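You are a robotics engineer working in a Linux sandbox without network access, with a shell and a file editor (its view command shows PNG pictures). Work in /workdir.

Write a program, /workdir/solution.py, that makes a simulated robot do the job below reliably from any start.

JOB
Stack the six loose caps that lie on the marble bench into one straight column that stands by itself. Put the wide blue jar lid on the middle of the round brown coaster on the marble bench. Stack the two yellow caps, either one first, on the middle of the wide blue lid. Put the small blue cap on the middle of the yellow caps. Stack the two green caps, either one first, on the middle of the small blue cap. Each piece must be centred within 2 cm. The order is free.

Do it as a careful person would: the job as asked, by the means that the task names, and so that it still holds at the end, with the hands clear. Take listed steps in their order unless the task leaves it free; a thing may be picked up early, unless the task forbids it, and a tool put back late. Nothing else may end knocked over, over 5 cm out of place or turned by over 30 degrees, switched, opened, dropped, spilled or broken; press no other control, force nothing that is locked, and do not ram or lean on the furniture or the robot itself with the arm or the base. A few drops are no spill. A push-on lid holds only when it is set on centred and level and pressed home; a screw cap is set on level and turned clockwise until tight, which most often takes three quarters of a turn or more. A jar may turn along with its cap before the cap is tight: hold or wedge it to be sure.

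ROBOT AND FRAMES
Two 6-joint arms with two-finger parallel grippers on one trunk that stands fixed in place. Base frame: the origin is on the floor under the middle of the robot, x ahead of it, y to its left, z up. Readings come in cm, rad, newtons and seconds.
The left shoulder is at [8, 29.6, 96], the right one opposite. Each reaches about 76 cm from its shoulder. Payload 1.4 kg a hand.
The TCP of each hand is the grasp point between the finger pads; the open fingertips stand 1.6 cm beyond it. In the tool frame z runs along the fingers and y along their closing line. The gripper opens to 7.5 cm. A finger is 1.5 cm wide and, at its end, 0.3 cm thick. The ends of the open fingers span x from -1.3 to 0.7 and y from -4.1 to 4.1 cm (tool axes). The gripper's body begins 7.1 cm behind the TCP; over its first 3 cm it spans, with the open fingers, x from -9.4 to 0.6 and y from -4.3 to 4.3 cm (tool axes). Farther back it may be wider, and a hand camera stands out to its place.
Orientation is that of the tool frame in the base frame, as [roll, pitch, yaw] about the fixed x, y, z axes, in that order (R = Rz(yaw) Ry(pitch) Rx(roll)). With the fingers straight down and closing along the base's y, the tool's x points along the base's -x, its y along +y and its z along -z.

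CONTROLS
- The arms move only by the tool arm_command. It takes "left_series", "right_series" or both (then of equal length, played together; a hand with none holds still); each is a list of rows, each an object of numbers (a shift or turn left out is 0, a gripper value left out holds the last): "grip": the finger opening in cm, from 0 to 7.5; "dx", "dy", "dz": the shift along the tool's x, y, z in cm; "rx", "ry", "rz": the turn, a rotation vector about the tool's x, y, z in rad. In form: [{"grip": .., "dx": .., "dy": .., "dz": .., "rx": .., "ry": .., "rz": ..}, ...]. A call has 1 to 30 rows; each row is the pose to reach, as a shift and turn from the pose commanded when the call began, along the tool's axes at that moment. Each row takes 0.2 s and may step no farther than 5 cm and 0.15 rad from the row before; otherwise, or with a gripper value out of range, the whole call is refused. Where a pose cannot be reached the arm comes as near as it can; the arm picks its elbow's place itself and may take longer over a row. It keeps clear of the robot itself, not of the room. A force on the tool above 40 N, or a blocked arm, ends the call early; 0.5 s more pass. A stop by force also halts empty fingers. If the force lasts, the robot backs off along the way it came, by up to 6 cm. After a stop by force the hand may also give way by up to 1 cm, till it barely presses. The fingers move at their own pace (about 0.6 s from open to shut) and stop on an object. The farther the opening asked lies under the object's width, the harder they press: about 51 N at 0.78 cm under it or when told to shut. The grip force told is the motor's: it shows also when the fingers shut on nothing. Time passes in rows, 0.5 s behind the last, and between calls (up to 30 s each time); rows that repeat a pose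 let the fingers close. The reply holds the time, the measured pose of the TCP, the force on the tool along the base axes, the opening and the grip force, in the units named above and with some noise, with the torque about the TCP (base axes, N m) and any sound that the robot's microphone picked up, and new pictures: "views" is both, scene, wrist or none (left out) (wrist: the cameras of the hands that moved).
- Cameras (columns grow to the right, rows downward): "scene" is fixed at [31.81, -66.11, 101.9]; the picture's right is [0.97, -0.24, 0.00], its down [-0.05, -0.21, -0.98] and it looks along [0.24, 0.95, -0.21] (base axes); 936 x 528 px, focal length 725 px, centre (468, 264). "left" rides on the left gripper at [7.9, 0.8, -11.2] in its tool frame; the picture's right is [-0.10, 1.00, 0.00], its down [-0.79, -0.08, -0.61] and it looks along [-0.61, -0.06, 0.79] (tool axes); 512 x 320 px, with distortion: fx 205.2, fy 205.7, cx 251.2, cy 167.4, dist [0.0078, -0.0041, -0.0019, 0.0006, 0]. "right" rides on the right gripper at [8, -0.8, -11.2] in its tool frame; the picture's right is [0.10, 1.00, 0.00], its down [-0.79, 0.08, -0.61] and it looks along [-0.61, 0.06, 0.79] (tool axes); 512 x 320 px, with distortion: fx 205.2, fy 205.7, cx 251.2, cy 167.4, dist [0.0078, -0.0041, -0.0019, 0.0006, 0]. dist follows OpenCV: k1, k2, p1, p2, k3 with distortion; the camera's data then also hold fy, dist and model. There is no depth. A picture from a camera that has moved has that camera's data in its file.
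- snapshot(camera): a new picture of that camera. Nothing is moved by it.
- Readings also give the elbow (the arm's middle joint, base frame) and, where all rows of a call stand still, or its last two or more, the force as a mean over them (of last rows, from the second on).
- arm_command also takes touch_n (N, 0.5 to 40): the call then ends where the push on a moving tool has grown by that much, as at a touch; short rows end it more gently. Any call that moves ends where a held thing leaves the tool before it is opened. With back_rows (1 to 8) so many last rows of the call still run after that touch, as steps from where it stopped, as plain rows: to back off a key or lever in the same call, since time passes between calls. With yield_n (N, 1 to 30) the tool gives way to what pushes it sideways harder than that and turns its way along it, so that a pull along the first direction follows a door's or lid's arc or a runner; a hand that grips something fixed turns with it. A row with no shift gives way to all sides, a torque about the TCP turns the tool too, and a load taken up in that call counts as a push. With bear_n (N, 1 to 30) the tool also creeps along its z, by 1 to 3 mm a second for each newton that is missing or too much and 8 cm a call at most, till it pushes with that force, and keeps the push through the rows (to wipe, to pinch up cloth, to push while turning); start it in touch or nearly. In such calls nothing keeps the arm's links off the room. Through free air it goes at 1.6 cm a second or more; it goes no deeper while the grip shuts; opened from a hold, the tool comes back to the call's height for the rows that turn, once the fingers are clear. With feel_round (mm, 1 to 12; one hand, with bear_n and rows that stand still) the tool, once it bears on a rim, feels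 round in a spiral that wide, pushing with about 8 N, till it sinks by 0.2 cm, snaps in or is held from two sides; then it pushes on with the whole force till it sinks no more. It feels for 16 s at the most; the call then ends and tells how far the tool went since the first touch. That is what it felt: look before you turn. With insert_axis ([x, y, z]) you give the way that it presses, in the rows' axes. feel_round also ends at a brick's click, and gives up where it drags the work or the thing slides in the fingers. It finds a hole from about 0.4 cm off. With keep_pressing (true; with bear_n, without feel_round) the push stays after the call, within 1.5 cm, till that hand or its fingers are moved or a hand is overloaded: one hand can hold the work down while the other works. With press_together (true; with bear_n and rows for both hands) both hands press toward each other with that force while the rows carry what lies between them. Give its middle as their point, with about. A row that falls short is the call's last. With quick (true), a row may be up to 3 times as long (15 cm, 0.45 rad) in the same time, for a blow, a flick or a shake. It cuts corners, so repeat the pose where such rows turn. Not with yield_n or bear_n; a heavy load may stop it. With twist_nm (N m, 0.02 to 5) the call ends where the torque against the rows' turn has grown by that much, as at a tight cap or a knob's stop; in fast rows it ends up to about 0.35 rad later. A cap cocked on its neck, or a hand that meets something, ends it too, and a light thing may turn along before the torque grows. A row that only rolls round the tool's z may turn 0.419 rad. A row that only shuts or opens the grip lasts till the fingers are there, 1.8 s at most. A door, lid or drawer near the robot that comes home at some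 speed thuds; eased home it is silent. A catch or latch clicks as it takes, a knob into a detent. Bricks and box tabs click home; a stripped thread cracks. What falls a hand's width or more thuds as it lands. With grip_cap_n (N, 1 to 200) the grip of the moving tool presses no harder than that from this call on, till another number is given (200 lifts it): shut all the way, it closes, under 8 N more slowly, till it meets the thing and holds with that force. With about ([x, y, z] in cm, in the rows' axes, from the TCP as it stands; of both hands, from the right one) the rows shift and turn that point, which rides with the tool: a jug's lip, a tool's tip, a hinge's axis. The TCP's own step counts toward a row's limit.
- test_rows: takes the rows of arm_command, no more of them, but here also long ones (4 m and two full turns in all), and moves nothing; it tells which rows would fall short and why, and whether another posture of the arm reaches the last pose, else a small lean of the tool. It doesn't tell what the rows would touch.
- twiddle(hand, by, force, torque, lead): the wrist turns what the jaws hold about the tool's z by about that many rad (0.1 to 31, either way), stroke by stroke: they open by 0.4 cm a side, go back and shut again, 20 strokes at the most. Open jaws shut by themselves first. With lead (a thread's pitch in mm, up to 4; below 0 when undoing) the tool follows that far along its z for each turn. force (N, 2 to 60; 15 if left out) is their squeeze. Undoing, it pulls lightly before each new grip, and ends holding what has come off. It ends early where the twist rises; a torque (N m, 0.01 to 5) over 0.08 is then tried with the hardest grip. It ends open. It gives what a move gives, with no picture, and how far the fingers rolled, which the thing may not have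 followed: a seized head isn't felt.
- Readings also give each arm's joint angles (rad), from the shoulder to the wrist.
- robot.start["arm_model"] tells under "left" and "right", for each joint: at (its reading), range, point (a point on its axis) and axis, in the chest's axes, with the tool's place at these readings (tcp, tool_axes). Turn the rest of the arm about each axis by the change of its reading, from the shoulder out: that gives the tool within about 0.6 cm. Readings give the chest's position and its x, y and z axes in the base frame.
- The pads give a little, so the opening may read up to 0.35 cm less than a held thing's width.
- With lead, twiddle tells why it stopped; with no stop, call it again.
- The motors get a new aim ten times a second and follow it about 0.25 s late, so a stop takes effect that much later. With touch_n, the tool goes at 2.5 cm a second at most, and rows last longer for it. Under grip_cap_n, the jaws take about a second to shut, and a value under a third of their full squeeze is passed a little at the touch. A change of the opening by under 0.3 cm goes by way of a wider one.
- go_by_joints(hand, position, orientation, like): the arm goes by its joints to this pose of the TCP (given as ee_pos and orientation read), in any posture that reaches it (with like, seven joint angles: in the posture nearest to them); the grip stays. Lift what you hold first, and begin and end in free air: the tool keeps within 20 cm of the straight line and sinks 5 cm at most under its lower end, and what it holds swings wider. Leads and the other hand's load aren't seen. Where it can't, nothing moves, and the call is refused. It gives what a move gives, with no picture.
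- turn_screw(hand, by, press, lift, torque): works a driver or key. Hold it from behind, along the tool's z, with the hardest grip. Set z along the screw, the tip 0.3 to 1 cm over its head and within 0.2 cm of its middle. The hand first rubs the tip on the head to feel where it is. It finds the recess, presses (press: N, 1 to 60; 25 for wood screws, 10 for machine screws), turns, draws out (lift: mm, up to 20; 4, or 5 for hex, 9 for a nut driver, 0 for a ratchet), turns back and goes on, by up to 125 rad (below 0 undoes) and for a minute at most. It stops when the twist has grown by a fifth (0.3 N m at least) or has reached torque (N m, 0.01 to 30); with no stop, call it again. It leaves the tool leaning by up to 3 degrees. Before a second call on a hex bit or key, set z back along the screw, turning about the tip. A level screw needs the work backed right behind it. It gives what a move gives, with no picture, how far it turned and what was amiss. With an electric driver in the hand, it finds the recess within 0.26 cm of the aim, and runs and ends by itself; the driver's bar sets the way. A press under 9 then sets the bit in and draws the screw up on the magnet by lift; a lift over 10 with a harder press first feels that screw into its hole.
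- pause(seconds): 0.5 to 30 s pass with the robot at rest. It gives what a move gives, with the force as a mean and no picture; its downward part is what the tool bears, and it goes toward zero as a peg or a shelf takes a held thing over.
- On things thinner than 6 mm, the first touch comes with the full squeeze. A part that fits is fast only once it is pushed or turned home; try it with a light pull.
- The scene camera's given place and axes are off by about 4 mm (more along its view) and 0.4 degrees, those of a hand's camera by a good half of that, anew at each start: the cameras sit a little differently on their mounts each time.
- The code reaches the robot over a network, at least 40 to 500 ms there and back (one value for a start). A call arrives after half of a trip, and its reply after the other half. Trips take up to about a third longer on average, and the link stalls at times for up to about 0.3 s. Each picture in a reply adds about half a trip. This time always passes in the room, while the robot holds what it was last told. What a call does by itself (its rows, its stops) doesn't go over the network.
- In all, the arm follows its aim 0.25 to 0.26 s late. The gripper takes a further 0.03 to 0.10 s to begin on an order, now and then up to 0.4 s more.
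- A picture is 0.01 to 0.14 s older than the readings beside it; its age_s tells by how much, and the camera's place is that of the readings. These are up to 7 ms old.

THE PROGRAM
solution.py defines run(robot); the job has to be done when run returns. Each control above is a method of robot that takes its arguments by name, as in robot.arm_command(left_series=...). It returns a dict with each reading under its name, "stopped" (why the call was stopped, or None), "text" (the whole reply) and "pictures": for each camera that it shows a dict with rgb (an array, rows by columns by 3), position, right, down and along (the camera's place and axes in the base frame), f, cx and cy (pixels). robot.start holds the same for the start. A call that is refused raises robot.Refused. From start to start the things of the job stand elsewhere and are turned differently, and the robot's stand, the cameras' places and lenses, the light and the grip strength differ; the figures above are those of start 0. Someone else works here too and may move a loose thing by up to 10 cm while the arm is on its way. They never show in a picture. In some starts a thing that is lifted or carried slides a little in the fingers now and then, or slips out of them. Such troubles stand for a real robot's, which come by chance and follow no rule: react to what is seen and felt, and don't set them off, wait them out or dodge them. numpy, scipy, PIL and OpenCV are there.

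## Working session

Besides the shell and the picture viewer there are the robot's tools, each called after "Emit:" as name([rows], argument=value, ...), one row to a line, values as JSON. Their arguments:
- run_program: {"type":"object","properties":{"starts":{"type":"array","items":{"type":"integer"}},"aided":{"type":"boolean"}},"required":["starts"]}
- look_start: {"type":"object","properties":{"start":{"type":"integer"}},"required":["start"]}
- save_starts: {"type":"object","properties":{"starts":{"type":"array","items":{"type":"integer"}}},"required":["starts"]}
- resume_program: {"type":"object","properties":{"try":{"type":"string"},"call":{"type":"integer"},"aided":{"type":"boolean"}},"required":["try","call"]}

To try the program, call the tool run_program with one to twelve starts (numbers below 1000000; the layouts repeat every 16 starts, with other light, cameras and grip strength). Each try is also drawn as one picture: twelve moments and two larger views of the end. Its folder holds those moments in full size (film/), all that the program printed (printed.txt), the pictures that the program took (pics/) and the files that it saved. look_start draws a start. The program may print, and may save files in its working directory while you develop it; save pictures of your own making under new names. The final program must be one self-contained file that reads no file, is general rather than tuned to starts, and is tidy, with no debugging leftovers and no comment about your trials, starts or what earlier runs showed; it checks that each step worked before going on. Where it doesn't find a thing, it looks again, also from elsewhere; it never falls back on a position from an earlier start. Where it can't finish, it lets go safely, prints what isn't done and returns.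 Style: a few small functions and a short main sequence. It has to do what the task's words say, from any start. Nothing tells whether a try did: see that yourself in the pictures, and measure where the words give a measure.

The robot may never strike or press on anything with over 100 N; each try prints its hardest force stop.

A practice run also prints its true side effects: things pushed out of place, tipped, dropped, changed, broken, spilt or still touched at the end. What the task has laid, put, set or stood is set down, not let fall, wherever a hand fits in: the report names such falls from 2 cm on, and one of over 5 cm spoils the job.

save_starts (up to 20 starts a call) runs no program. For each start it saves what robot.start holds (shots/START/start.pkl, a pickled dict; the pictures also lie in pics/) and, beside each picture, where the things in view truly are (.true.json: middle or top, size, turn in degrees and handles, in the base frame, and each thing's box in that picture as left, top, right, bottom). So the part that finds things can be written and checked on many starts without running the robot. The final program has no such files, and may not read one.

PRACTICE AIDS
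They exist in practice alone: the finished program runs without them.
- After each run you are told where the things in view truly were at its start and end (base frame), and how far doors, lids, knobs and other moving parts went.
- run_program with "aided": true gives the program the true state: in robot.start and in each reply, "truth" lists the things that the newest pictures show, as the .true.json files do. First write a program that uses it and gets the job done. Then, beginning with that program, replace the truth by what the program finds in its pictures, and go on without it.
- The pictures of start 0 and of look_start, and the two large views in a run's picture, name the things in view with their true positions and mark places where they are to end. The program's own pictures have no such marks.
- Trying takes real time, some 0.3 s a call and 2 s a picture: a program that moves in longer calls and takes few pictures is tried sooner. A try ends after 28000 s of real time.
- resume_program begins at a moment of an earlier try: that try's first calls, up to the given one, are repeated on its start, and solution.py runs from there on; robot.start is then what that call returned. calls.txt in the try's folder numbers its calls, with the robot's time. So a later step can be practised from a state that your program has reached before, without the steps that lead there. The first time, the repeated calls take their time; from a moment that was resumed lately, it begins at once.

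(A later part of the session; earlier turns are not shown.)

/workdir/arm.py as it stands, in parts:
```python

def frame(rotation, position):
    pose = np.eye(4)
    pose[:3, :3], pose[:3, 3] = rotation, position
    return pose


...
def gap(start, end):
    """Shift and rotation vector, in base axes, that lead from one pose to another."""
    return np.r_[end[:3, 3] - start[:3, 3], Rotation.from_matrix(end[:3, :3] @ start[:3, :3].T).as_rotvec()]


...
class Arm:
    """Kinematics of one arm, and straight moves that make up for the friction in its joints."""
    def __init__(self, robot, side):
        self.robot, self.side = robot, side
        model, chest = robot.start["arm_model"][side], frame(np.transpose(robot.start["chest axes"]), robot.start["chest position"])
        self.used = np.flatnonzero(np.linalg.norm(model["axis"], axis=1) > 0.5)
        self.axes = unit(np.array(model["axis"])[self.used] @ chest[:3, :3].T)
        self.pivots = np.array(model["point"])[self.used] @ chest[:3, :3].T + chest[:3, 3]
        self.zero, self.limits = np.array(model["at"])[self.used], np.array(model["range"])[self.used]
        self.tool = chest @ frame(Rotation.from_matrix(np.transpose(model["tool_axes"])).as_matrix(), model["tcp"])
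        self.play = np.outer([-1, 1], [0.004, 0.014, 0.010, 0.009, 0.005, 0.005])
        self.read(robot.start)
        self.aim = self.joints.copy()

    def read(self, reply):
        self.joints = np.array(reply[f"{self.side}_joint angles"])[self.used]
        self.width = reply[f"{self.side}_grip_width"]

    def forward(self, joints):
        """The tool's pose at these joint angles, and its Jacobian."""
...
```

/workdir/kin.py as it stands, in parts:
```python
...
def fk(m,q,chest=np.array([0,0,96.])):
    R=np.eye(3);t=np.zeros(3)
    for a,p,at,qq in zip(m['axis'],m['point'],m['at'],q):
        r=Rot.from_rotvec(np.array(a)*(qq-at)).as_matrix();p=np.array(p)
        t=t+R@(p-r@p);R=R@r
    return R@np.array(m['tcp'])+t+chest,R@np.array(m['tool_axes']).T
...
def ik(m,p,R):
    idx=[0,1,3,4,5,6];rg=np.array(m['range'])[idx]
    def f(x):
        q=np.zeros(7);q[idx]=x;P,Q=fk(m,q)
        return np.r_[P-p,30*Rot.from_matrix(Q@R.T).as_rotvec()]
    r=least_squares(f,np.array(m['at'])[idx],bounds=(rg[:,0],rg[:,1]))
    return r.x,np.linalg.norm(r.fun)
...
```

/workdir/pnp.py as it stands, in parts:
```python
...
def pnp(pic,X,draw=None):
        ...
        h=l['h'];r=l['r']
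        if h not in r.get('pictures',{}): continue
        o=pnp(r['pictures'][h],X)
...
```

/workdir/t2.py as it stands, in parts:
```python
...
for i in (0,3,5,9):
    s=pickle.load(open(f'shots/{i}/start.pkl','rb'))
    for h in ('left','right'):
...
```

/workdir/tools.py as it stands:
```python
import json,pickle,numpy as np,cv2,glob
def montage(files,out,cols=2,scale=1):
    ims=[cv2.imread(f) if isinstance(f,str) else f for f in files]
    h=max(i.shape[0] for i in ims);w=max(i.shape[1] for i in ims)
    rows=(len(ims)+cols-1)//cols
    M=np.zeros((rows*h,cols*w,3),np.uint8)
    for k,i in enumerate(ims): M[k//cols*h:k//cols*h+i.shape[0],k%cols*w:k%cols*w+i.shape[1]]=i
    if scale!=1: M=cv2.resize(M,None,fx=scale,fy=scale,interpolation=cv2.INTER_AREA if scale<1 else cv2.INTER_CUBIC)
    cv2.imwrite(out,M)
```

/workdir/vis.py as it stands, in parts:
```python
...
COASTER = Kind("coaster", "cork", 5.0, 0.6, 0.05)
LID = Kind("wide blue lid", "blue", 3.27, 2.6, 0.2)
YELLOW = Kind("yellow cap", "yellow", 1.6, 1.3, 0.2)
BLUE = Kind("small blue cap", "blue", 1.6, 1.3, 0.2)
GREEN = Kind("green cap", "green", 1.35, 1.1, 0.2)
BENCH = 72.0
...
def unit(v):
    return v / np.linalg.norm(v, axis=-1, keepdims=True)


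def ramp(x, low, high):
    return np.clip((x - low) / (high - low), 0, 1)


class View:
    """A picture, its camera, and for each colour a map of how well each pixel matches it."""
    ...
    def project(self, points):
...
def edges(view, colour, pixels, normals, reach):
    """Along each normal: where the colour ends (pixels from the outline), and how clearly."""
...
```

Emit:
run_program(starts=[4,11,14], aided=true)

```text
start 4: the program ran to its end; ended at 53 s after 27 calls; force stops 0; side effects: none; picture: runs/003_start4/film.png
truly, at the start (base frame, cm): lid middle [48.0, 15.0, 73.3], turned -90.0 degrees; coaster middle [68.1, 3.7, 72.3], turned -90.0 degrees; lid middle [60.0, 15.0, 72.6], turned -90.0 degrees; lid middle [45.0, 4.0, 72.6], turned -90.0 degrees; lid middle [60.0, -15.0, 72.6], turned -90.0 degrees; lid middle [45.0, -7.0, 72.5], turned -90.0 degrees; lid middle [50.0, -15.0, 72.5], turned -90.0 degrees
truly, at the end (base frame, cm): lid middle [48.0, 15.0, 73.3], turned -90.0 degrees; coaster middle [68.1, 3.7, 72.3], turned -90.0 degrees; lid middle [60.0, 15.0, 72.6], turned -90.0 degrees; lid middle [45.0, 4.0, 72.6], turned -90.0 degrees; lid middle [60.0, -15.0, 72.6], turned -90.0 degrees; lid middle [45.0, -7.0, 72.5], turned -90.0 degrees; lid middle [50.0, -15.0, 72.5], turned -90.0 degrees; top chest drawer middle [57.0, 29.8, 53.8], slid to 0.0 (shut 0.0, open 34.3)
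truly, parts that move: top chest drawer slides from 0 (shut) to 343 (open) mm: 0 at the start, 0 to 0 on the way, 0 at the end
v [ -8.  12. -16.   2.   0.   5.] 
l step [57.54  3.1  81.1 ] 50 err mm [-1.16  2.55 -3.3 ] lag [-0. 12.  2. -3.  2. -4.] mv [ -4.  44.  21. -51.   2.  -3.] 
l step [57.09  2.88 81.12] 50 err mm [-0.34  1.77 -3.64] lag [  6. -20.   2.  -0.   0.  -2.] mv [  7.  -6.  14. -10.  -2.  -2.] 
l step [56.28  2.8  80.68] 50 err mm [ 0.51 -1.11  1.74] lag [  4. -18.   8.  -6.   0.   3.] mv [ 12. -19.  37. -25.   2.   2.] 
l step [56.02  2.61 80.57] 50 err mm [-0.43 -0.38  0.46] lag [  4. -17.   8.  -7.   0.   1.] mv [  4.  -2.  14. -10.  -2.   2.] 
l step [56.02  2.61 82.57] 50 err mm [2.79 0.94 2.04] lag [  2. -18.  -7.   7.   1.  -4.] mv [ -4. -42. -18.  52.   2.  -2.] 
l step [56.17  2.98 82.53] 50 err mm [-1.47  0.39 -1.87] lag [ -2. -18.   3.   7.   0.  -4.] mv [-3.  0. 11.  2. -2.  0.] 
l step [56.65  2.74 82.65] 50 err mm [-0.58  0.04  0.43] lag [ -2.  16. -14.  11.   1.  -4.] mv [  0.  11. -32.  14.   2.   0.] 
l step [56.96  2.78 82.39] 50 err mm [-0.61 -0.95 -0.02] lag [ -4.  16. -14.  11.   0.  -2.] mv [ -2.  17. -19.   4.  -2.  -2.] 
l step [56.96  2.78 80.39] 50 err mm [-0.61 -0.2  -1.09] lag [ -5.  13.  11. -16.  -2.   1.] mv [  0.  46.   7. -46.   5.   4.] 
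l step [56.64  2.62 80.47] 50 err mm [-0.75  0.13 -3.3 ] lag [  4. -24.  10. -13.  -3.  -4.] mv [  4.  -5.  19. -17.  -3.  -2.] 
l step [56.29  2.54 80.41] 50 err mm [ 1.35 -0.6   3.98] lag [  4. -17.  10. -11.  -1.  -2.] mv [  3. -20.  16.  -9.  -2.  -2.] 
l  [42. 20. 95.] 20 err mm [ 0.6  -0.85  4.7 ] lag [-2. -9. -8.  8.  4.  1.] mv [-228. -586.   54. 1052.   -3.   -3.] 
unreach
[[ -1.84 -14.22 -12.79 -11.11  -2.05  -4.15]
 [  4.17  13.9    9.31   8.45  -0.87   2.45]]
r  [ 39. -10.  94.] 15 err mm [ 1.8   1.73 -1.3 ] lag [ 2.  9. -8. -1. -5. -8.] mv [  35.  158.  -82. -336.    7. -507.] 
r  [41. -8. 84.] 25 err mm [-1.91  0.54  0.02] lag [ 0. 14.  6. -5. -4. -6.] mv [  19.   59.  357. -584.    0.   -5.] 
r  [39. -4. 83.] 50 err mm [ 1.23 -1.45 -1.08] lag [  4.  10.  13. -12.  -0.  -4.] mv [ 100. -114.  473. -791.    5.    0.] 
r  [45.  3. 86.] 45 err mm [-1.52 -0.14 -0.97] lag [  5.  16. -20.  19.   2.  -3.] mv [  37.  210. -546.  415.  -12.   -1.] 
r  [51.  0. 92.] 35 err mm [-0.51  1.46  0.42] lag [ -6.  12. -11.  12.   4.   2.] mv [-112.  164. -616.  631.    5.    6.] 
r  [ 42. -20.  95.] 20 err mm [-2.52 -2.07 -2.  ] lag [ -2. -13.   3.   9.   0.  -3.] mv [-323. -457.  485.  242.    0.   -6.] 
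unreach
[[ -3.47 -13.44 -12.57  -8.75  -1.61  -4.83]
 [  3.87  13.2    6.58  10.9    3.25   3.48]]

start 11: the program ran to its end; ended at 51 s after 27 calls; force stops 0; side effects: none; picture: runs/003_start11/film.png
truly, at the start (base frame, cm): lid middle [43.0, 10.0, 73.3], turned -90.0 degrees; coaster middle [53.1, -3.4, 72.3], turned 125.0 degrees; lid middle [55.0, 10.0, 72.6], turned -90.0 degrees; lid middle [40.0, -1.0, 72.6], turned -90.0 degrees; lid middle [55.0, -20.0, 72.6], turned -90.0 degrees; lid middle [40.0, -12.0, 72.5], turned -90.0 degrees; lid middle [45.0, -20.0, 72.5], turned -90.0 degrees; top chest drawer middle [52.0, 24.8, 53.8], slid to 0.0 (shut 0.0, open 34.3)
truly, at the end (base frame, cm): lid middle [43.0, 10.0, 73.3], turned -90.0 degrees; coaster middle [53.1, -3.4, 72.3], turned 125.0 degrees; lid middle [55.0, 10.0, 72.6], turned -90.0 degrees; lid middle [40.0, -1.0, 72.6], turned -90.0 degrees; lid middle [55.0, -20.0, 72.6], turned -90.0 degrees; lid middle [40.0, -12.0, 72.5], turned -90.0 degrees; lid middle [45.0, -20.0, 72.5], turned -90.0 degrees; drinking glass middle [78.6, 28.1, 79.0], turned -90.0 degrees; flask lid middle [82.5, 9.1, 101.2], turned -87.0 degrees; steel flask middle [82.6, 7.5, 86.6], turned -87.0 degrees; white tray middle [79.7, 28.8, 72.9], turned -90.0 degrees
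truly, parts that move: top chest drawer slides from 0 (shut) to 343 (open) mm: 0 at the start, 0 to 0 on the way, 0 at the end
ag [ -5.  11. -11.   2.  -5.  -4.] mv [ -7.  16.  -7. -21.  -4.  -5.] 
l step [52.54 -1.9  81.1 ] 50 err mm [0.31 1.23 1.39] lag [-4. 17.  2. -3.  1.  1.] mv [ -3.  36.  21. -49.   4.   3.] 
l step [52.09 -2.12 81.12] 50 err mm [ 1.43 -0.    1.01] lag [  3. -18.  14. -13.  -2.  -1.] mv [ 7. -1.  0.  5. -4.  2.] 
l step [51.28 -2.2  80.68] 50 err mm [ 0.41  0.97 -0.22] lag [  5. -17.  10.  -8.   2.  -1.] mv [ 10. -11.  52. -45.   2.  -4.] 
l step [51.02 -2.39 80.57] 50 err mm [-0.83  0.41 -0.96] lag [  5. -13.   6.  -5.   0.   3.] mv [ 7.  0.  7. -4. -2.  0.] 
l step [51.02 -2.39 82.57] 50 err mm [-1.08 -1.84 -0.96] lag [  1. -19. -13.  12.   2.   3.] mv [  4. -43. -17.  58.   2.   2.] 
l step [51.17 -2.02 82.53] 50 err mm [-1.39 -1.63  2.02] lag [ -8. -15.   9.   2.  -2.   1.] mv [-7. -9.  2. 10.  0.  2.] 
l step [51.65 -2.26 82.65] 50 err mm [2.52 1.75 1.07] lag [-2. 14. -7.  2. -1. -2.] mv [-11.  19. -34.  12.  -2.  -2.] 
l step [51.96 -2.22 82.39] 50 err mm [-1.19 -0.52 -1.24] lag [  0.  13. -10.  -8.   2.  -2.] mv [ 4. 14. -6. -3.  2.  0.] 
l step [51.96 -2.22 80.39] 50 err mm [ 1.07  1.71 -0.48] lag [ -0.  12.   9. -13.   0.  -0.] mv [ -6.  45.  10. -56.  -2.  -2.] 
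l step [51.64 -2.38 80.47] 50 err mm [ 1.3   1.53 -2.38] lag [  4. -22.   5.   1.  -1.   1.] mv [  7.  -3.  17. -21.   5.   2.] 
l step [51.29 -2.46 80.41] 50 err mm [ 0.6  -1.52  2.59] lag [  2. -19.  12.  -1.  -3.   1.] mv [  9. -14.   4.  11.  -3.   0.] 
l  [42. 20. 95.] 20 err mm [ 1.27 -2.06  3.14] lag [ -6.  -8. -14.  13.   3.  -0.] mv [-349. -543.  -25. 1076.   -2.   -2.] 
unreach
[[ -4.13 -13.76 -11.77  -3.87  -2.74  -2.06]
 [  2.53  12.65   9.1    7.31   0.72   0.98]]
r  [ 34. -15.  94.] 15 err mm [0.14 0.02 2.36] lag [ 4. -5.  9. -8. -5. -7.] mv [  38.  -23.  181. -429.    7. -454.] 
r  [ 36. -13.  84.] 25 err mm [-0.23  0.24 -2.11] lag [ 3.  5. 13. -9.  1. -0.] mv [  25.  117.  339. -615.   -2.   -9.] 
r  [34. -9. 83.] 50 err mm [-2.39 -1.22 -2.75] lag [ 4.  6.  3.  1.  7. -3.] mv [ 127. -113.  469. -795.    0.   10.] 
r  [40. -2. 86.] 45 err mm [-0.41  1.48 -0.36] lag [ 0.  7. -8. 10. -7. -6.] mv [  49.  204. -522.  401.    4.    0.] 
r  [46. -5. 92.] 35 err mm [-0.15 -1.9   0.55] lag [ -2.  12. -13.  10.   3.   1.] mv [-136.   96. -497.  576.    0.   -8.] 
r  [ 42. -20.  95.] 20 err mm [0.56 0.48 0.45] lag [ -5. -11.  -9.   8.   2.  -1.] mv [-283. -166.   26.  401.    1.    3.] 
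unreach
[[ -4.24 -10.52 -10.97  -4.1   -5.    -3.25]
 [  1.88  10.19   6.81   8.8    5.     5.  ]]

start 14: the program ran to its end; ended at 57 s after 26 calls; force stops 0; side effects: none; picture: runs/003_start14/film.png
truly, at the start (base frame, cm): lid middle [53.0, 10.0, 73.3], turned -90.0 degrees; coaster middle [72.2, -8.4, 72.3], turned 18.0 degrees; lid middle [65.0, 10.0, 72.6], turned -90.0 degrees; lid middle [50.0, -1.0, 72.6], turned -90.0 degrees; lid middle [65.0, -20.0, 72.6], turned -90.0 degrees; lid middle [50.0, -12.0, 72.5], turned -90.0 degrees; lid middle [55.0, -20.0, 72.5], turned -90.0 degrees
truly, at the end (base frame, cm): lid middle [53.0, 10.0, 73.3], turned -90.0 degrees; coaster middle [72.2, -8.4, 72.3], turned 18.0 degrees; lid middle [65.0, 10.0, 72.6], turned -90.0 degrees; lid middle [50.0, -1.0, 72.6], turned -90.0 degrees; lid middle [65.0, -20.0, 72.6], turned -90.0 degrees; lid middle [50.0, -12.0, 72.5], turned -90.0 degrees; lid middle [55.0, -20.0, 72.5], turned -90.0 degrees
truly, parts that move: top chest drawer slides from 0 (shut) to 343 (open) mm: 0 at the start, 0 to 0 on the way, 0 at the end
1.  1.] mv [ -7.  23. -24.  12.  -4.   0.] 
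l step [62.54 -1.9  81.1 ] 50 err mm [-0.51  0.95  0.38] lag [-5. 18.  1. -6.  2. -1.] mv [ -2.  23.  31. -60.   7.   2.] 
l step [62.09 -2.12 81.12] 50 err mm [ 0.2   1.17 -2.16] lag [  4. -18.   6.  -8.   3.   1.] mv [  4.  -5.  18. -10.  -7.  -5.] 
l step [61.28 -2.2  80.68] 50 err mm [-0.27  0.1  -1.04] lag [  4. -19.   3.  -4.   3.   2.] mv [ 10. -27.  70. -47.   4.   3.] 
l step [61.02 -2.39 80.57] 50 err mm [ 1.03 -0.12  1.07] lag [  4. -20.  10.  -8.   1.   3.] mv [ 4. -3.  3. -2.  0. -2.] 
l step [61.02 -2.39 82.57] 50 err mm [ 1.3  -1.13  2.13] lag [  4. -19.  -7.   9.   0.   3.] mv [  1. -37. -12.  42.   0.   2.] 
l step [61.17 -2.02 82.53] 50 err mm [-1.8  -0.21 -0.52] lag [ -6. -17.   4.   3.   0.   1.] mv [-5. -3.  9.  9.  0.  2.] 
l step [61.65 -2.26 82.65] 50 err mm [-0.28  0.68 -0.71] lag [ -5.  19. -17.  13.  -0.  -3.] mv [ -3.  22. -42.  12.   0.   0.] 
l step [61.96 -2.22 82.39] 50 err mm [-0.24  0.1  -1.08] lag [ -5.  18. -21.  17.  -0.  -3.] mv [ -2.  20. -28.  10.   0.  -2.] 
l step [61.96 -2.22 80.39] 50 err mm [-0.46  2.33 -4.06] lag [-1. 16. -4.  2.  3. -5.] mv [ -4.  36.  23. -55.  -4.   2.] 
l step [61.64 -2.38 80.47] 50 err mm [-2.41  2.74 -3.8 ] lag [  5. -17.  -8.   7.   3.  -2.] mv [  7. -14.  17.   7.   4.  -5.] 
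l step [61.29 -2.46 80.41] 50 err mm [-0.29 -1.15  0.85] lag [  4. -18.   2.  -7.   2.  -0.] mv [  7. -10.  11. -14.   0.   5.] 
l  [42. 20. 95.] 20 err mm [0.36 0.16 4.19] lag [-4. -6. -2. 11. -0. -1.] mv [-261. -845.  556.  799.    3.   -2.] 
unreach
[[ -3.46 -12.01 -16.44  -4.49   2.1   -1.08]
 [  3.99  16.73  -0.75  10.46   1.54   0.95]]
r  [ 44. -15.  94.] 15 err mm [ 2.93  1.08 -0.63] lag [-3.  5.  1. -7. -3. -7.] mv [ -88.  319.  -98. -480.    5. -461.] 
r  [ 46. -13.  84.] 25 err mm [-0.49 -1.88  0.39] lag [ 6. 14.  4. -7.  2. -4.] mv [  25.   34.  387. -592.    5.   -5.] 
r  [44. -9. 83.] 50 err mm [-1.27  0.04  0.02] lag [  1.  -2.   5. -10.  -6.  -5.] mv [ 110. -150.  527. -811.    6.    3.] 
r  [50. -2. 86.] 45 err mm [-2.8  -2.26 -1.02] lag [  5.  20. -19.  11.  -2.  -3.] mv [  55.  207. -546.  429.  -13.   -2.] 
r  [56. -5. 92.] 35 err mm [-0.68  0.69 -0.55] lag [ -4.  20. -21.  11.   3.   5.] mv [-101.  218. -702.  655.   -1.    2.] 
r  [ 42. -20.  95.] 20 err mm [-0.7  -0.08 -0.13] lag [ -4. -14.   5.   9.  -2.  -2.] mv [-193. -541.  618.  186.    3.   -3.] 
unreach
[[ -3.59 -13.85 -16.2   -8.45  -3.73  -5.12]
 [  3.82  17.56   5.61   9.58  -1.39   5.  ]]
```

```bash
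cd /workdir; head -5 runs/003_start4/calls.txt | cut -c1-300; cat > t3.py <<'E'
from kin import *
np.set_printoptions(precision=1,suppress=True,linewidth=170)
s=pickle.load(open('shots/0/start.pkl','rb'));L=pickle.load(open('runs/002_start0/log.pkl','rb'));idx=[0,1,3,4,5,6]
for mode in (0,1):
  print('mode',mode);S=[]
  for h in ('left','right'):
    m=s['arm_model'][h];cp=np.array(s[h+'_ee_pos']);cR=Rot.from_euler('xyz',s[h+'_orientation']).as_matrix();tp,tR,mR=cp.copy(),cR.copy(),cR.copy();last=np.array(s[h+'_joint angles'])[idx]
    for l in L:
        if l['h']!=h: continue
        d=cR.T@(l['cp']-cp);W=cR.T@l['cR'];cp,cR=l['cp'],l['cR']
        A=mR if mode else tR
        tp=tp+A@d;tR=A@W@A.T@tR
        mR=Rot.from_euler('xyz',l['r'][h+'_orientation']).as_matrix()
        q=np.array(l['r'][h+'_joint angles'])[idx];qc,_=ik(m,tp,tR)
        if l['tag']!='step': S.append(np.where(abs(q-last)>.02,(qc-q)*np.sign(q-last)*1e3,np.nan))
        last=q
  S=np.array(S);print(np.nanmean(S,0),np.nanstd(S,0))
E
python3 t3.py 2>/dev/null; for r in runs/003_*; do python3 pnp.py $r > /dev/null; done
cat > t4.py <<'E'
from kin import *
import glob
np.set_printoptions(precision=2,suppress=True,linewidth=170)
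idx=[0,1,3,4,5,6]
for run in ['runs/002_start0']+sorted(glob.glob('runs/003_*')):
    s=pickle.load(open(f"shots/{run.split('start')[1]}/start.pkl",'rb'));D=pickle.load(open(run+'/pnp.pkl','rb'))
    for h in ('left','right'):
        m=s['arm_model'][h];d=[x for x in D if x[0]==h and x[6]>=4]
        for name,sig in (('tool',[1e-5]*6+[1e-4]*3+[.05]*3+[.5]*3),('tool+shift',[1e-5]*6+[1.]*3+[.05]*3+[1]*3),('joint+shift',[.02]*3+[.04]*3+[1.]*3+[.005]*3+[.25]*3)):
            def f(x):
                x=x*sig;o=[]
                for _,q,tcp,Rt,p,R,n in d:
                    q=np.array(q);q[idx]+=x[:6];P,Q=fk(m,q);P=P+x[6:9]+Q@x[12:15];Q=Q@Rot.from_rotvec(x[9:12]).as_matrix()
                    o+=[(P-tcp)/.1,np.degrees(Rot.from_matrix(Q@Rt.T).as_rotvec())/.2]
                return np.concatenate(o)
            r=least_squares(lambda x:np.r_[f(x),x],np.zeros(15));e=f(r.x).reshape(-1,6);x=r.x*sig
            print(run[-7:],h,name,len(d),'rms mm %.1f deg %.2f'%(np.sqrt((e[:,:3]**2).sum(1).mean()),.2*np.sqrt((e[:,3:]**2).sum(1).mean())),*( (np.degrees(x[:6]),x[6:9]) if name[0]=='j' else ()))
E
python3 t4.py
```

```text
1 5.6 s arm_command
2 7.8 s arm_command
3 10.1 s arm_command
4 12.3 s arm_command
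5 14.3 s arm_command
mode 0
_start0 left tool 9 rms mm 4.9 deg 0.30
_start0 left tool+shift 9 rms mm 1.6 deg 0.30
_start0 left joint+shift 9 rms mm 1.7 deg 0.29 [ 0.09 -0.13  0.13  4.09  1.06 -1.64] [ 1.48 -0.58 -0.21]
_start0 right tool 8 rms mm 1.8 deg 0.31
_start0 right tool+shift 8 rms mm 1.6 deg 0.31
_start0 right joint+shift 8 rms mm 1.3 deg 0.32 [-0.32  0.59  0.11 -0.78  0.23  0.28] [-0.41  0.17  0.47]
start11 left tool 4 rms mm 3.5 deg 0.34
start11 left tool+shift 4 rms mm 1.1 deg 0.34
start11 left joint+shift 4 rms mm 1.3 deg 0.29 [ 0.43  0.37  0.19  2.55  3.54 -2.38] [ 0.95 -0.6   0.27]
start11 right tool 3 rms mm 2.1 deg 0.43
start11 right tool+shift 3 rms mm 1.6 deg 0.43
start11 right joint+shift 3 rms mm 1.6 deg 0.29 [ 0.83 -0.82  0.72 -0.5   2.87  3.67] [-0.32  0.14 -0.06]
start14 left tool 4 rms mm 3.5 deg 0.35
start14 left tool+shift 4 rms mm 0.9 deg 0.35
start14 left joint+shift 4 rms mm 1.2 deg 0.34 [ 0.3  -0.23  0.31  2.22  3.61 -3.01] [ 0.82 -0.87 -0.14]
start14 right tool 4 rms mm 5.5 deg 0.27
start14 right tool+shift 4 rms mm 2.8 deg 0.27
start14 right joint+shift 4 rms mm 2.4 deg 0.30 [-0.4   0.09  0.94  3.19 -0.48  2.08] [2.02 0.19 0.12]
_start4 left tool 4 rms mm 5.6 deg 0.46
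_start4 left tool+shift 4 rms mm 1.5 deg 0.46
_start4 left joint+shift 4 rms mm 1.4 deg 0.46 [ 0.06 -0.22  0.55  6.12  0.71  1.45] [ 2.37 -0.31 -0.39]
_start4 right tool 4 rms mm 4.4 deg 0.48
_start4 right tool+shift 4 rms mm 1.7 deg 0.48
_start4 right joint+shift 4 rms mm 1.3 deg 0.49 [-0.49 -0.21  0.63  3.93 -0.94 -3.04] [ 1.85  0.09 -0.21]
```

```bash
cd /workdir; sed -i 's/tR=A@W@A.T@tR/tR=Rot.from_matrix(A@W@A.T@tR).as_matrix()/' t3.py; python3 t3.py 2>&1 | grep -v -i warn | tail; grep -v "^\[\|^ \[" runs/003_start4/printed.txt | head -12
```

```text
  S=np.array(S);print(np.nanmean(S,0),np.nanstd(S,0))
  var = nanvar(a, axis=axis, dtype=dtype, out=out, ddof=ddof,
mode 0
[ 3.  12.1  8.4  8.   nan  3.5] [1.5 6.3 4.8 4.9 nan 1.6]
mode 1
[ 3.5 12.   7.5  9.2  nan  3.4] [1.3 6.5 6.8 6.1 nan 4.6]
unreach
unreach
l  [39. 10. 94.] 15 err mm [ 1.21  1.36 -0.79] lag [  8.  10.  -8. -10.   3.   5.] mv [1117.  290.  -78. -463.   -7.  581.] 
l  [41.  8. 84.] 25 err mm [-1.07 -1.42 -2.02] lag [ 5.  6. 11. -8. -3. -5.] mv [  23.   70.  352. -595.   -4.    5.] 
l  [39.  4. 83.] 50 err mm [-1.13  2.17 -4.13] lag [  5.   1.   9. -11.  -0.  -3.] mv [ 103. -119.  485. -794.    7.   -7.] 
l  [45. -3. 86.] 45 err mm [-0.59 -2.3   1.8 ] lag [ 2.  9. -1.  1. -0. -4.] mv [  38.  209. -572.  438.   -9.    2.] 
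l  [51.  0. 92.] 35 err mm [-1.06 -0.28 -0.24] lag [ -4.  14. -14.  11.   6.   3.] mv [-117.  152. -578.  599.    0.    2.] 
l  [57.  3. 83.] 50 err mm [ 0.39  1.73 -0.53] lag [-0. 14.  7. -8.  1.  2.] mv [-105.   93.  360. -713.    2.    1.] 
l step [57.04  2.95 83.22] 50 err mm [-1.27 -0.08 -0.67] lag [  2. -14.  -7.  -1.  -1.  -6.] mv [  6.  -2. -11.  20.   5.  -1.] 
l step [57.08  2.77 83.35] 50 err mm [ 0.22 -0.6  -0.22] lag [  2.  12. -12.   0.  -0.  -4.] mv [  1.   2.  -3. -11.  -5.  -4.] 
l step [57.54  3.1  83.1 ] 50 err mm [ 0.49 -1.46  1.2 ] lag [ -3.  14. -13.  10.   3.   2.] mv [ -8.  12. -16.   2.   0.   5.] 
l step [57.54  3.1  81.1 ] 50 err mm [-1.16  2.55 -3.3 ] lag [-0. 12.  2. -3.  2. -4.] mv [ -4.  44.  21. -51.   2.  -3.] 
```

```bash
cd /workdir; cat vis.py arm.py > lib_tmp.py; cat > t5.py <<'E'
from lib_tmp import *
import pickle,re,glob,types
np.set_printoptions(precision=1,suppress=True,linewidth=170)
for run in sorted(glob.glob('runs/003_*')):
    s=pickle.load(open(f"shots/{run.split('start')[1]}/start.pkl",'rb'));L=pickle.load(open(run+'/log.pkl','rb'))
    lines=[l for l in open(run+'/printed.txt') if 'lag' in l]
    a=Arm(types.SimpleNamespace(start=s),'left');A=[];y=[];J_=[]
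    for l,ln in zip(L,lines):
        if l['h']!='left' or 'step' not in ln: continue
        lag,mv=[np.array(re.search(k+r' \[(.*?)\]',ln).group(1).split(),float) for k in ('lag','mv')]
        a.read(l['r']);P,J=a.forward(a.joints);Ji=np.linalg.inv(J)*1e3
        for j in range(6):
            if abs(mv[j])>=(7 if j in (1,2,3) else 4): A.append(np.r_[np.eye(6)[j]*np.sign(mv[j]),Ji[j,:3]*.1,Ji[j,3:]*1e-3]);y.append(lag[j]);J_.append((j,mv[j]))
    A=np.array(A);y=np.array(y);x=np.linalg.solve(A.T@A+np.diag([1e-3]*6+[1]*3+[.5]*3),A.T@y);e=y-A@x;J_=np.array(J_)
    print(run,'band',x[:6],'bias mm/mrad',x[6:]);
    for j in (0,1,2,3): print('  ',j,[(int(m),int(round(v))) for m,v in zip(J_[J_[:,0]==j,1],e[J_[:,0]==j])])
E
python3 t5.py
```

```text
runs/003_start11 band [ 2.9 15.4  8.   3.2  1.7  2. ] bias mm/mrad [ 0.7 -0.3  1.6 -2.3 -2.2 -0.9]
   0 [(6, -4), (-4, 1), (-7, -1), (7, 1), (10, 3), (7, 3), (4, -1), (-7, -4), (-11, 2), (4, -2), (-6, 4), (7, 2), (9, 0)]
   1 [(16, -3), (36, 4), (-11, 0), (-43, -2), (-9, 2), (19, 0), (14, -1), (45, -1), (-14, -2)]
   2 [(10, -2), (-21, -1), (-7, -1), (21, -4), (52, 4), (7, 0), (-17, -3), (-34, 3), (10, 3), (17, -1)]
   3 [(-9, 7), (25, 0), (-21, 4), (-49, 0), (-45, -5), (58, 8), (10, -2), (12, -2), (-56, -10), (-21, 4), (11, -5)]
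runs/003_start14 band [ 4.1 17.3  6.   5.6  0.2  0.4] bias mm/mrad [ 1.1 -0.4  1.8 -0.5 -4.2  1.4]
   0 [(-7, -1), (4, 0), (10, 0), (4, 0), (-5, -2), (-4, 3), (7, 1), (7, 0)]
   1 [(23, -5), (23, 1), (-27, -1), (-37, -2), (22, 2), (20, 1), (36, -1), (-14, 1), (-10, 0)]
   2 [(-11, 2), (-24, 6), (31, 0), (18, 5), (70, 2), (-12, 4), (9, 3), (-42, -6), (-28, -9), (23, -5), (17, -9), (11, 1)]
   3 [(14, -7), (12, -8), (-60, -2), (-10, -4), (-47, 0), (42, 2), (9, -4), (12, 6), (10, 10), (-55, 6), (7, 0), (-14, -3)]
runs/003_start4 band [ 2.2 15.8  8.7  6.4 -0.9  2.6] bias mm/mrad [ 0.4 -1.2  1.6 -1.5 -3.6 -2.4]
   0 [(6, -2), (-8, -2), (-4, 1), (7, 2), (12, 0), (4, 0), (-4, 3), (4, 0)]
   1 [(12, -1), (44, -2), (-19, -1), (-42, -1), (11, 2), (17, 2), (46, -1), (-20, 0)]
   2 [(-11, 4), (-16, -2), (21, -5), (14, -5), (37, 1), (14, 1), (-18, 4), (11, -4), (-32, -3), (-19, -3), (7, 4), (19, 3), (16, 3)]
   3 [(20, -7), (-11, 7), (-51, 4), (-10, 7), (-25, 1), (-10, 0), (52, 1), (14, 5), (-46, -9), (-17, -6), (-9, -4)]
```

```bash
cd /workdir; cat > t6.py <<'E'
from pnp import *
np.set_printoptions(precision=2,suppress=True,linewidth=170)
def poly(p):
    return np.array([[p[0],3.75+p[1],.3],[p[2],3.75+p[1],1.57],[p[3],3.75+p[4],1.57],[p[3],3.75+p[5],1.57],[.7,3.75+p[6],-.6]])
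def tips(v,T,p):
    P=poly(p);seg=[(P[i]+np.linspace(.15,.85,n)[:,None]*(P[i+1]-P[i]),P[i+1]-P[i]) for i,n in ((0,5),(1,6),(2,4),(3,12))]
    pts=np.vstack([s for s,_ in seg]);d=np.vstack([np.tile(unit(t),(len(s),1)) for s,t in seg]);o=[]
    for sg in (1,-1):
        X=(pts*[1,sg,1])@T[0].T+T[1];px=v.project(X);t=unit(v.project(X+.01*(d*[1,sg,1])@T[0].T)-px);o.append((X,px,sg*np.c_[t[:,1],-t[:,0]]))
    return [np.vstack(c) for c in zip(*o)]
p=np.array([-1.5,0,-.55,.55,0,.28,1.0]);V=[]
for i in range(16):
    s=pickle.load(open(f'shots/{i}/start.pkl','rb'))
    for h in ('left','right'):
        v=View(s['pictures'][h]);v.match['dark']=ramp(-v.light,.3,.9);V.append([v,Rotation.from_euler('xyz',s[h+'_orientation']).as_matrix(),np.array(s[h+'_ee_pos']),np.zeros(3),(i,h)])
for it,reach in enumerate((5,4,3,3,2)):
    D=[]
    for v,R,P,x,_ in V:
        X,px,n=tips(v,(R,P+R@x),p);s,c=edges(v,'dark',px,n,reach);D.append((px+s[:,None]*n,n,ramp(c,.2,.5)))
    def f(z):
        o=[]
        for k,((v,R,P,_,_),(E,n,w)) in enumerate(zip(V,D)):
            x=z[7+3*k:10+3*k];o+=[((tips(v,(R,P+R@x),z[:7])[1]-E)*n).sum(1)*w,x/.5]
        return np.r_[np.concatenate(o),z[7:].reshape(-1,3).mean(0)*30*[.8,1,.6]@np.eye(3),z[1]*3]
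    r=least_squares(f,np.r_[p,np.concatenate([v[3] for v in V])],loss='soft_l1',f_scale=.4,max_nfev=5);p=r.x[:7]
    for k,v in enumerate(V): v[3]=r.x[7+3*k:10+3*k]
    print(p,np.median(abs(r.fun)))
X=np.array([v[3] for v in V]);print(X.mean(0),X.std(0));print(X.T)
print(np.median(np.array([r.fun[k*57:k*57+54] for k in range(32)]),0))
tiles=[]
for v,R,P,x,_ in V[:8]:
    X,px,n=tips(v,(R,P+R@x),p)
    for half in (px[:27],px[27:]):
        c=half.mean(0).round();Z=6;im=cv2.resize(cv2.getRectSubPix(v.rgb[...,::-1].astype(np.uint8),(33,33),tuple(c)),None,fx=Z,fy=Z,interpolation=cv2.INTER_CUBIC)
        for q in half: cv2.circle(im,tuple(((q-c+16.5)*Z).astype(int)),1,(0,0,255),-1)
        tiles.append(im)
montage(tiles,'v/a.png',8)
E
time python3 t6.py
```

```text
[-1.53  0.02 -0.52  0.48  0.03  0.32  0.51] 0.44352003250187333
[-1.53  0.02 -0.52  0.57  0.03  0.32  0.59] 0.22442335210204267
[-1.61  0.03 -0.49  0.58  0.03  0.31  0.6 ] 0.0797475675205411
[-1.59  0.02 -0.46  0.6   0.03  0.3   0.61] 0.07125248196869344
[-1.59  0.02 -0.46  0.6   0.03  0.3   0.61] 0.07179086095155435
[-0.03  0.05 -0.03] [0.21 0.13 0.19]
[[-0.29 -0.23  0.02 -0.23 -0.05 -0.01 -0.05 -0.   -0.33  0.17 -0.24  0.32 -0.18 -0.2   0.41  0.05  0.03  0.06  0.02 -0.31 -0.12 -0.08 -0.09 -0.33  0.15  0.38  0.08
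  -0.25 -0.15  0.28 -0.06  0.39]
 [ 0.25 -0.06  0.03 -0.03  0.02 -0.01  0.04 -0.02  0.14 -0.    0.01  0.02  0.31  0.4   0.06  0.05 -0.09 -0.07  0.2  -0.02  0.03  0.   -0.02 -0.07  0.11  0.1  -0.17
   0.29 -0.18  0.01 -0.06  0.18]
 [ 0.11  0.17 -0.26  0.22 -0.03  0.12 -0.1  -0.09 -0.07 -0.07  0.13  0.1   0.15  0.23 -0.45  0.12 -0.09 -0.05 -0.31  0.01 -0.26 -0.01  0.24 -0.11 -0.43 -0.25 -0.18
   0.27  0.16 -0.25  0.01  0.01]]
[ 0.   -0.04 -0.02 -0.01  0.03  0.04  0.04  0.03  0.01  0.02 -0.    0.34 -0.01 -0.25 -0.07  0.01  0.02  0.    0.01  0.   -0.   -0.    0.03  0.01  0.04  0.01  0.01  0.01
  0.   -0.01 -0.05 -0.01  0.   -0.03 -0.02 -0.02 -0.04 -0.02  0.36 -0.01 -0.24 -0.08 -0.   -0.01 -0.   -0.01 -0.02 -0.01 -0.01 -0.01  0.   -0.   -0.03 -0.02]
real	0m14.647s
user	0m16.099s
sys	0m0.371s
```

View /workdir/v/a.png

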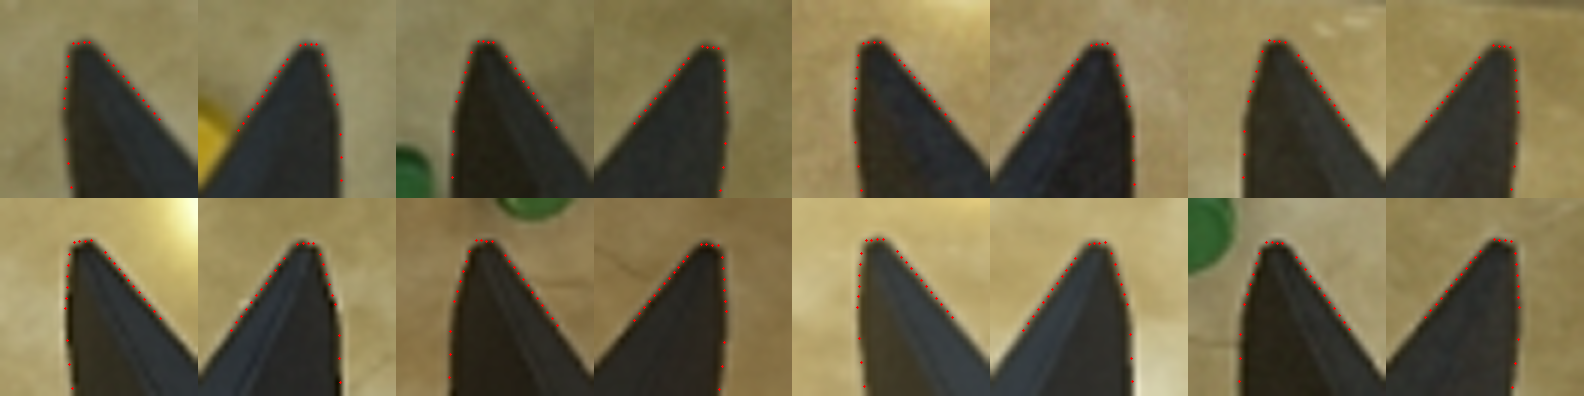

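```bash
cd /workdir; cat > main.py <<'E'
"""Stack the six caps into one column on the coaster.

Every piece is a cylinder whose silhouette is fitted in the pictures. One Kalman filter holds the
pieces' places together with the errors of the cameras and arms, so that each look from close by
corrects the hand against the piece it works on. Lengths are in cm, angles in rad.
"""
from collections import namedtuple
from functools import partial

import cv2
import numpy as np
from scipy.spatial.transform import Rotation

Kind = namedtuple("Kind", "name colour radius height bevel bare")  # bare: height left free under the fingertips
COASTER = Kind("coaster", "cork", 5.0, 0.6, 0.05, 0.0)
LID = Kind("wide blue lid", "blue", 3.29, 2.6, 0.2, 1.0)
YELLOW = Kind("yellow cap", "yellow", 1.61, 1.3, 0.2, 0.27)
BLUE = Kind("small blue cap", "blue", 1.61, 1.3, 0.2, 0.27)
GREEN = Kind("green cap", "green", 1.36, 1.1, 0.2, 0.22)
COLUMN = [COASTER, LID, YELLOW, YELLOW, BLUE, GREEN, GREEN]
BENCH = 72.0
UP = np.array([0.0, 0.0, 1.0])
DOWNWARD = np.diag([-1.0, 1.0, -1.0])  # tool axes with the fingers straight down

OPEN = 7.5
GRIP_FORCE = 20
PAD = np.array([0.2, 0.0, 1.25])  # the point between the fingertips that a piece's axis passes through
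TIP = np.array([0.6, 0.0, 1.57])  # the lowest corner of a leaning fingertip
FINGER_EDGE = np.array([[-1.59, 0.02, 0.3], [-0.46, 0.02, 1.57], [0.6, 0.03, 1.57], [0.6, 0.3, 1.57], [0.7, 0.61, -0.6]])
JOINT_PLAY = np.array([0.003, 0.013, 0.007, 0.005, 0.002, 0.002])  # how far friction holds each joint behind its aim


class Mishap(Exception):
    """A step did not work out; the main loop looks again and starts the piece anew."""


# Geometry

def unit(v):
    return v / np.linalg.norm(v, axis=-1, keepdims=True)


def ramp(x, low, high):
    return np.clip((x - low) / (high - low), 0, 1)


def turn(vector):
    return cv2.Rodrigues(np.array(vector, float))[0]


def frame(axes, position):
    pose = np.eye(4)
    pose[:3, :3], pose[:3, 3] = axes, position
    return pose


def shifted(pose, by):
    return frame(pose[:3, :3], pose[:3, 3] + by)


def apply(pose, points):
    return points @ pose[:3, :3].T + pose[:3, 3]


def local(pose, points):
    return (points - pose[:3, 3]) @ pose[:3, :3]


def gap(start, end):
    """Shift and rotation vector, in base axes, that lead from one pose to another."""
    return np.r_[end[:3, 3] - start[:3, 3], Rotation.from_matrix(end[:3, :3] @ start[:3, :3].T).as_rotvec()]


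def leaning(heading, tilt):
    """Tool axes with the fingers closing level and leaning from straight down towards the heading."""
    return turn([0, 0, heading]) @ turn([0, -tilt, 0]) @ DOWNWARD


def apart(a, b):
    return float(np.hypot(*(a - b)[:2]))


def block(near, far, steps):
    """Points that fill the space between two rectangles, each given as (x0, x1, y0, y1, z)."""
    return np.array([(x, y, z) for x0, x1, y0, y1, z in np.linspace(near, far, steps)
                     for x in np.linspace(x0, x1, 3) for y in np.linspace(y0, y1, 3)])


def fingers(width):
    y = width / 2
    finger = block((-0.5, 0.6, y, y + 0.3, 1.57), (-6.0, 0.9, y, y + 2.0, -6.0), 10)
    return [finger, finger * [1, -1, 1]]


PALM = block((-9.4, 0.9, -4.5, 4.5, -6.0), (-9.4, 0.9, -4.5, 4.5, -10.0), 3)
WRIST = block((-7.5, -1.3, -3, 3, -10.0), (-8.0, -0.8, -3.5, 3.5, -26.0), 9)
CAMERA_BOOM = block((-1.5, 1.5, -1.2, 1.2, -12.0), (5.0, 8.0, -1.2, 1.2, -12.0), 3)
CAMERA_BODY = block((-1.2, 1.2, -1.2, 1.2, -0.2), (-1.2, 1.2, -1.2, 1.2, -2.6), 3)  # in the camera's axes


# Pictures

def camera_pose(picture):
    axes = np.transpose([picture[k] for k in ("right", "down", "along")])
    return frame(Rotation.from_matrix(axes).as_matrix(), picture["position"])


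class View:
    """A picture with its camera, and for each colour a map of how well the pixels match it."""

    def __init__(self, picture):
        self.rgb = picture["rgb"].astype(np.float32)
        self.pose = camera_pose(picture)
        self.focal = np.array([picture["f"], picture.get("fy", picture["f"])])
        self.middle = np.array([picture["cx"], picture["cy"]]) - 0.5
        self.dist = np.array(picture.get("dist", np.zeros(5)), float)
        log = np.log(cv2.GaussianBlur(self.rgb, (0, 0), 0.8) + 6)
        red, blue, light = log[..., 0] - log[..., 1], log[..., 2] - log[..., 1], log.max(2)
        marble = (abs(red - 0.13) < 0.12) & (abs(blue + 0.42) < 0.2) & (light > 4.3)
        if marble.sum() < 100:
            raise Mishap("the bench is not in view")
        red, blue, light = (x - np.median(x[marble]) for x in (red, blue, light))
        self.match = {
            "yellow": ramp(-blue, 0.25, 0.55) * ramp(red, 0.36, 0.28) * ramp(red, -0.1, -0.03) * ramp(light, -1.3, -1.0),
            "green": ramp(-red - 0.3 * abs(blue), 0.1, 0.3) * ramp(blue, 0.5, 0.35),
            "blue": ramp(blue, 0.42, 0.55) * ramp(-red, 0.18, 0.32),
            "cork": ramp(red + 0.33 * blue, 0.02, 0.08) * ramp(red, 0.4, 0.3) * ramp(abs(blue + 0.1), 0.45, 0.35) * ramp(light, -1.2, -0.9),
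            "dark": ramp(-light, 0.3, 0.9)}

    def project(self, points):
        points = local(self.pose, np.reshape(points, (-1, 3)))
        x, y = (points[:, :2] / np.maximum(points[:, 2:], 0.5)).T
        k1, k2, p1, p2, _ = self.dist
        r2 = np.minimum(x * x + y * y, 4)
        grow = 1 + k1 * r2 + k2 * r2 * r2
        bent = np.c_[x * grow + 2 * p1 * x * y + p2 * (r2 + 2 * x * x), y * grow + p1 * (r2 + 2 * y * y) + 2 * p2 * x * y]
        return bent * self.focal + self.middle

    def ray(self, pixel):
        flat = cv2.undistortPoints(((pixel - self.middle) / self.focal).reshape(1, 1, 2), np.eye(3), self.dist)
        return unit(self.pose[:3, :3] @ np.r_[flat.ravel(), 1])

    def depth(self, point):
        return local(self.pose, point)[2]

    def cover(self, bodies, margin=0):
        """Mask of the pixels behind convex bodies, each given by its points."""
        mask = np.zeros(self.rgb.shape[:2], np.uint8)
        for points in bodies:
            if local(self.pose, points)[:, 2].min() > 1:
                cv2.fillConvexPoly(mask, cv2.convexHull(np.int32(16 * self.project(points))), 1, shift=4)
        return cv2.dilate(mask, cv2.getStructuringElement(cv2.MORPH_ELLIPSE, (2 * margin + 1,) * 2)).astype(np.float32)


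def sample(image, pixels):
    pixels = np.atleast_3d(pixels.T).T.astype(np.float32) if pixels.ndim == 2 else pixels.astype(np.float32)
    return cv2.remap(image, pixels[..., 0], pixels[..., 1], cv2.INTER_LINEAR, borderMode=cv2.BORDER_REPLICATE)


def cylinder(kind, up=UP):
    """Points on the rims of a piece, as offsets from its centre."""
    side = unit(np.cross(up, [1, 0, 0]))
    angle = np.linspace(0, 2 * np.pi, 72, endpoint=False)[:, None]
    ring = np.cos(angle) * side + np.sin(angle) * np.cross(up, side)
    r, h, b = kind.radius, kind.height / 2, kind.bevel
    return np.vstack([ring * x + up * z for x, z in ((r, -h), (r, h - b), (r - 0.3 * b, h - 0.3 * b), (r - b, h))])


def silhouette(body, view, centre):
    """Evenly spaced points on a convex body's outline in the picture, and its outward normals there."""
    pixels = view.project(centre + body)
    hull = cv2.convexHull(pixels.astype(np.float32), returnPoints=False)[:, 0]
    hull = np.r_[hull, hull[0]]
    along = np.r_[0, np.cumsum(np.linalg.norm(np.diff(pixels[hull], axis=0), axis=1))]
    points = centre + np.column_stack([np.interp(np.arange(64) * along[-1] / 64, along, c) for c in body[hull].T])
    pixels = view.project(points)
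    tangent = unit(np.roll(pixels, -1, 0) - np.roll(pixels, 1, 0) + 1e-9)
    return points, np.c_[tangent[:, 1], -tangent[:, 0]]


def fingertips(width, view, offset):
    """Points on the outlines of both fingertips, in tool axes, and the outward normals in the picture."""
    points, normals = [], []
    for side in (1, -1):
        corners = (FINGER_EDGE + [0, width / 2, 0]) * [1, side, 1] + offset
        for a, b, count in zip(corners, corners[1:], (6, 8, 5, 12)):
            dx, dy = unit(view.project(b) - view.project(a))[0]
            points += [a + share * (b - a) for share in np.linspace(0.15, 0.85, count)]
            normals += [(side * dy, -side * dx)] * count
    return np.array(points), np.array(normals)


def edges(view, colour, pixels, normals, reach):
    """Along each normal: how many pixels out the colour ends, and how clearly."""
    steps = np.arange(-reach - 3, reach + 3.01, 0.5)
    match = sample(view.match[colour], pixels[:, None] + steps[:, None] * normals[:, None])
    total = np.c_[np.zeros(len(match)), np.cumsum(match, 1)]
    drop = (total[:, 6:-7] - total[:, :-13] - total[:, 13:] + total[:, 7:-6]) / 6
    best = np.argmax(drop * (1 - 0.3 * (steps[6:-6] / reach) ** 2), 1)
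    shift, across = steps[6:-6][best], np.arange(-2.5, 2.51, 0.5)
    for _ in range(2):
        rgb = sample(view.rgb, pixels[:, None] + (shift[:, None] + across)[..., None] * normals[:, None])
        outer = rgb[:, -2:].mean(1, keepdims=True)
        contrast = rgb[:, :2].mean(1, keepdims=True) - outer
        inside = ((rgb - outer) * contrast).sum(2) / ((contrast ** 2).sum(2) + 1)
        shift = shift + np.clip(0.5 * np.clip(inside, 0, 1).sum(1) - 2.75, -1, 1)
    return shift, drop[np.arange(len(best)), best]


Fit = namedtuple("Fit", "centre information visible agreeing")


def fit(view, colour, outline, guess, spread, hidden):
    """Shift a model until its outline lies on the picture's edges."""
    centre, prior = np.array(guess, float), np.diag(np.ones(3) / np.square(spread))
    for reach in (6, 4, 3):
        points, normals = outline(view, centre)
        pixels = view.project(points)
        shift, clarity = edges(view, colour, pixels, normals, reach)
        visible = (sample(hidden, pixels)[0] < 0.5) & (pixels > 4).all(1) & (pixels < np.array(hidden.shape[::-1]) - 5).all(1)
        slope = np.column_stack([((view.project(points + 0.01 * axis) - pixels) * normals).sum(1) / 0.01 for axis in np.eye(3)])
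        step = np.zeros(3)
        for scale in np.geomspace(reach, 1.0, 6):
            weight = visible * ramp(clarity, 0.15, 0.5) / (1 + ((shift - slope @ step) / scale) ** 2) ** 2
            information = slope.T * weight @ slope
            step = np.linalg.solve(information + prior, slope.T * weight @ shift + prior @ (guess - centre))
        centre = centre + step
    return Fit(centre, information, visible.mean(), (weight > 0.15).sum() / max(visible.sum(), 1))


def snap(view, colour, body, centre, hidden, reach):
    """Move a body across the line of sight, by up to reach pixels, to where it best covers its colour."""
    pixels = view.project(centre + body)
    low = np.floor(pixels.min(0)).astype(int) - 5
    size = np.ceil(pixels.max(0)).astype(int) + 6 - low
    inside = cv2.fillConvexPoly(np.zeros(size[::-1], np.float32), cv2.convexHull(np.int32(16 * (pixels - low))), 1, shift=4)
    pattern = 2 * inside - cv2.dilate(inside, np.ones((9, 9)))
    score = (view.match[colour] - 0.4) * (1 - hidden)
    window = cv2.warpAffine(score, np.c_[np.eye(2), reach - low].astype(float), tuple((size + 2 * reach).tolist()))
    best = np.array(cv2.minMaxLoc(cv2.matchTemplate(window, pattern, cv2.TM_CCORR))[3]) - reach
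    return centre + view.pose[:3, :2] @ (best / view.focal * view.depth(centre))


def find(view, kind, guess, spread, hidden, reach, up=UP):
    body = cylinder(kind, up)
    return fit(view, kind.colour, partial(silhouette, body), snap(view, kind.colour, body, guess, hidden, reach), spread, hidden)


# Cameras and arms

class Eye:
    """A camera whose true pose is off its readings by a turn, a shift, and a shift that changes with its slant."""

    def __init__(self, name, state, slot):
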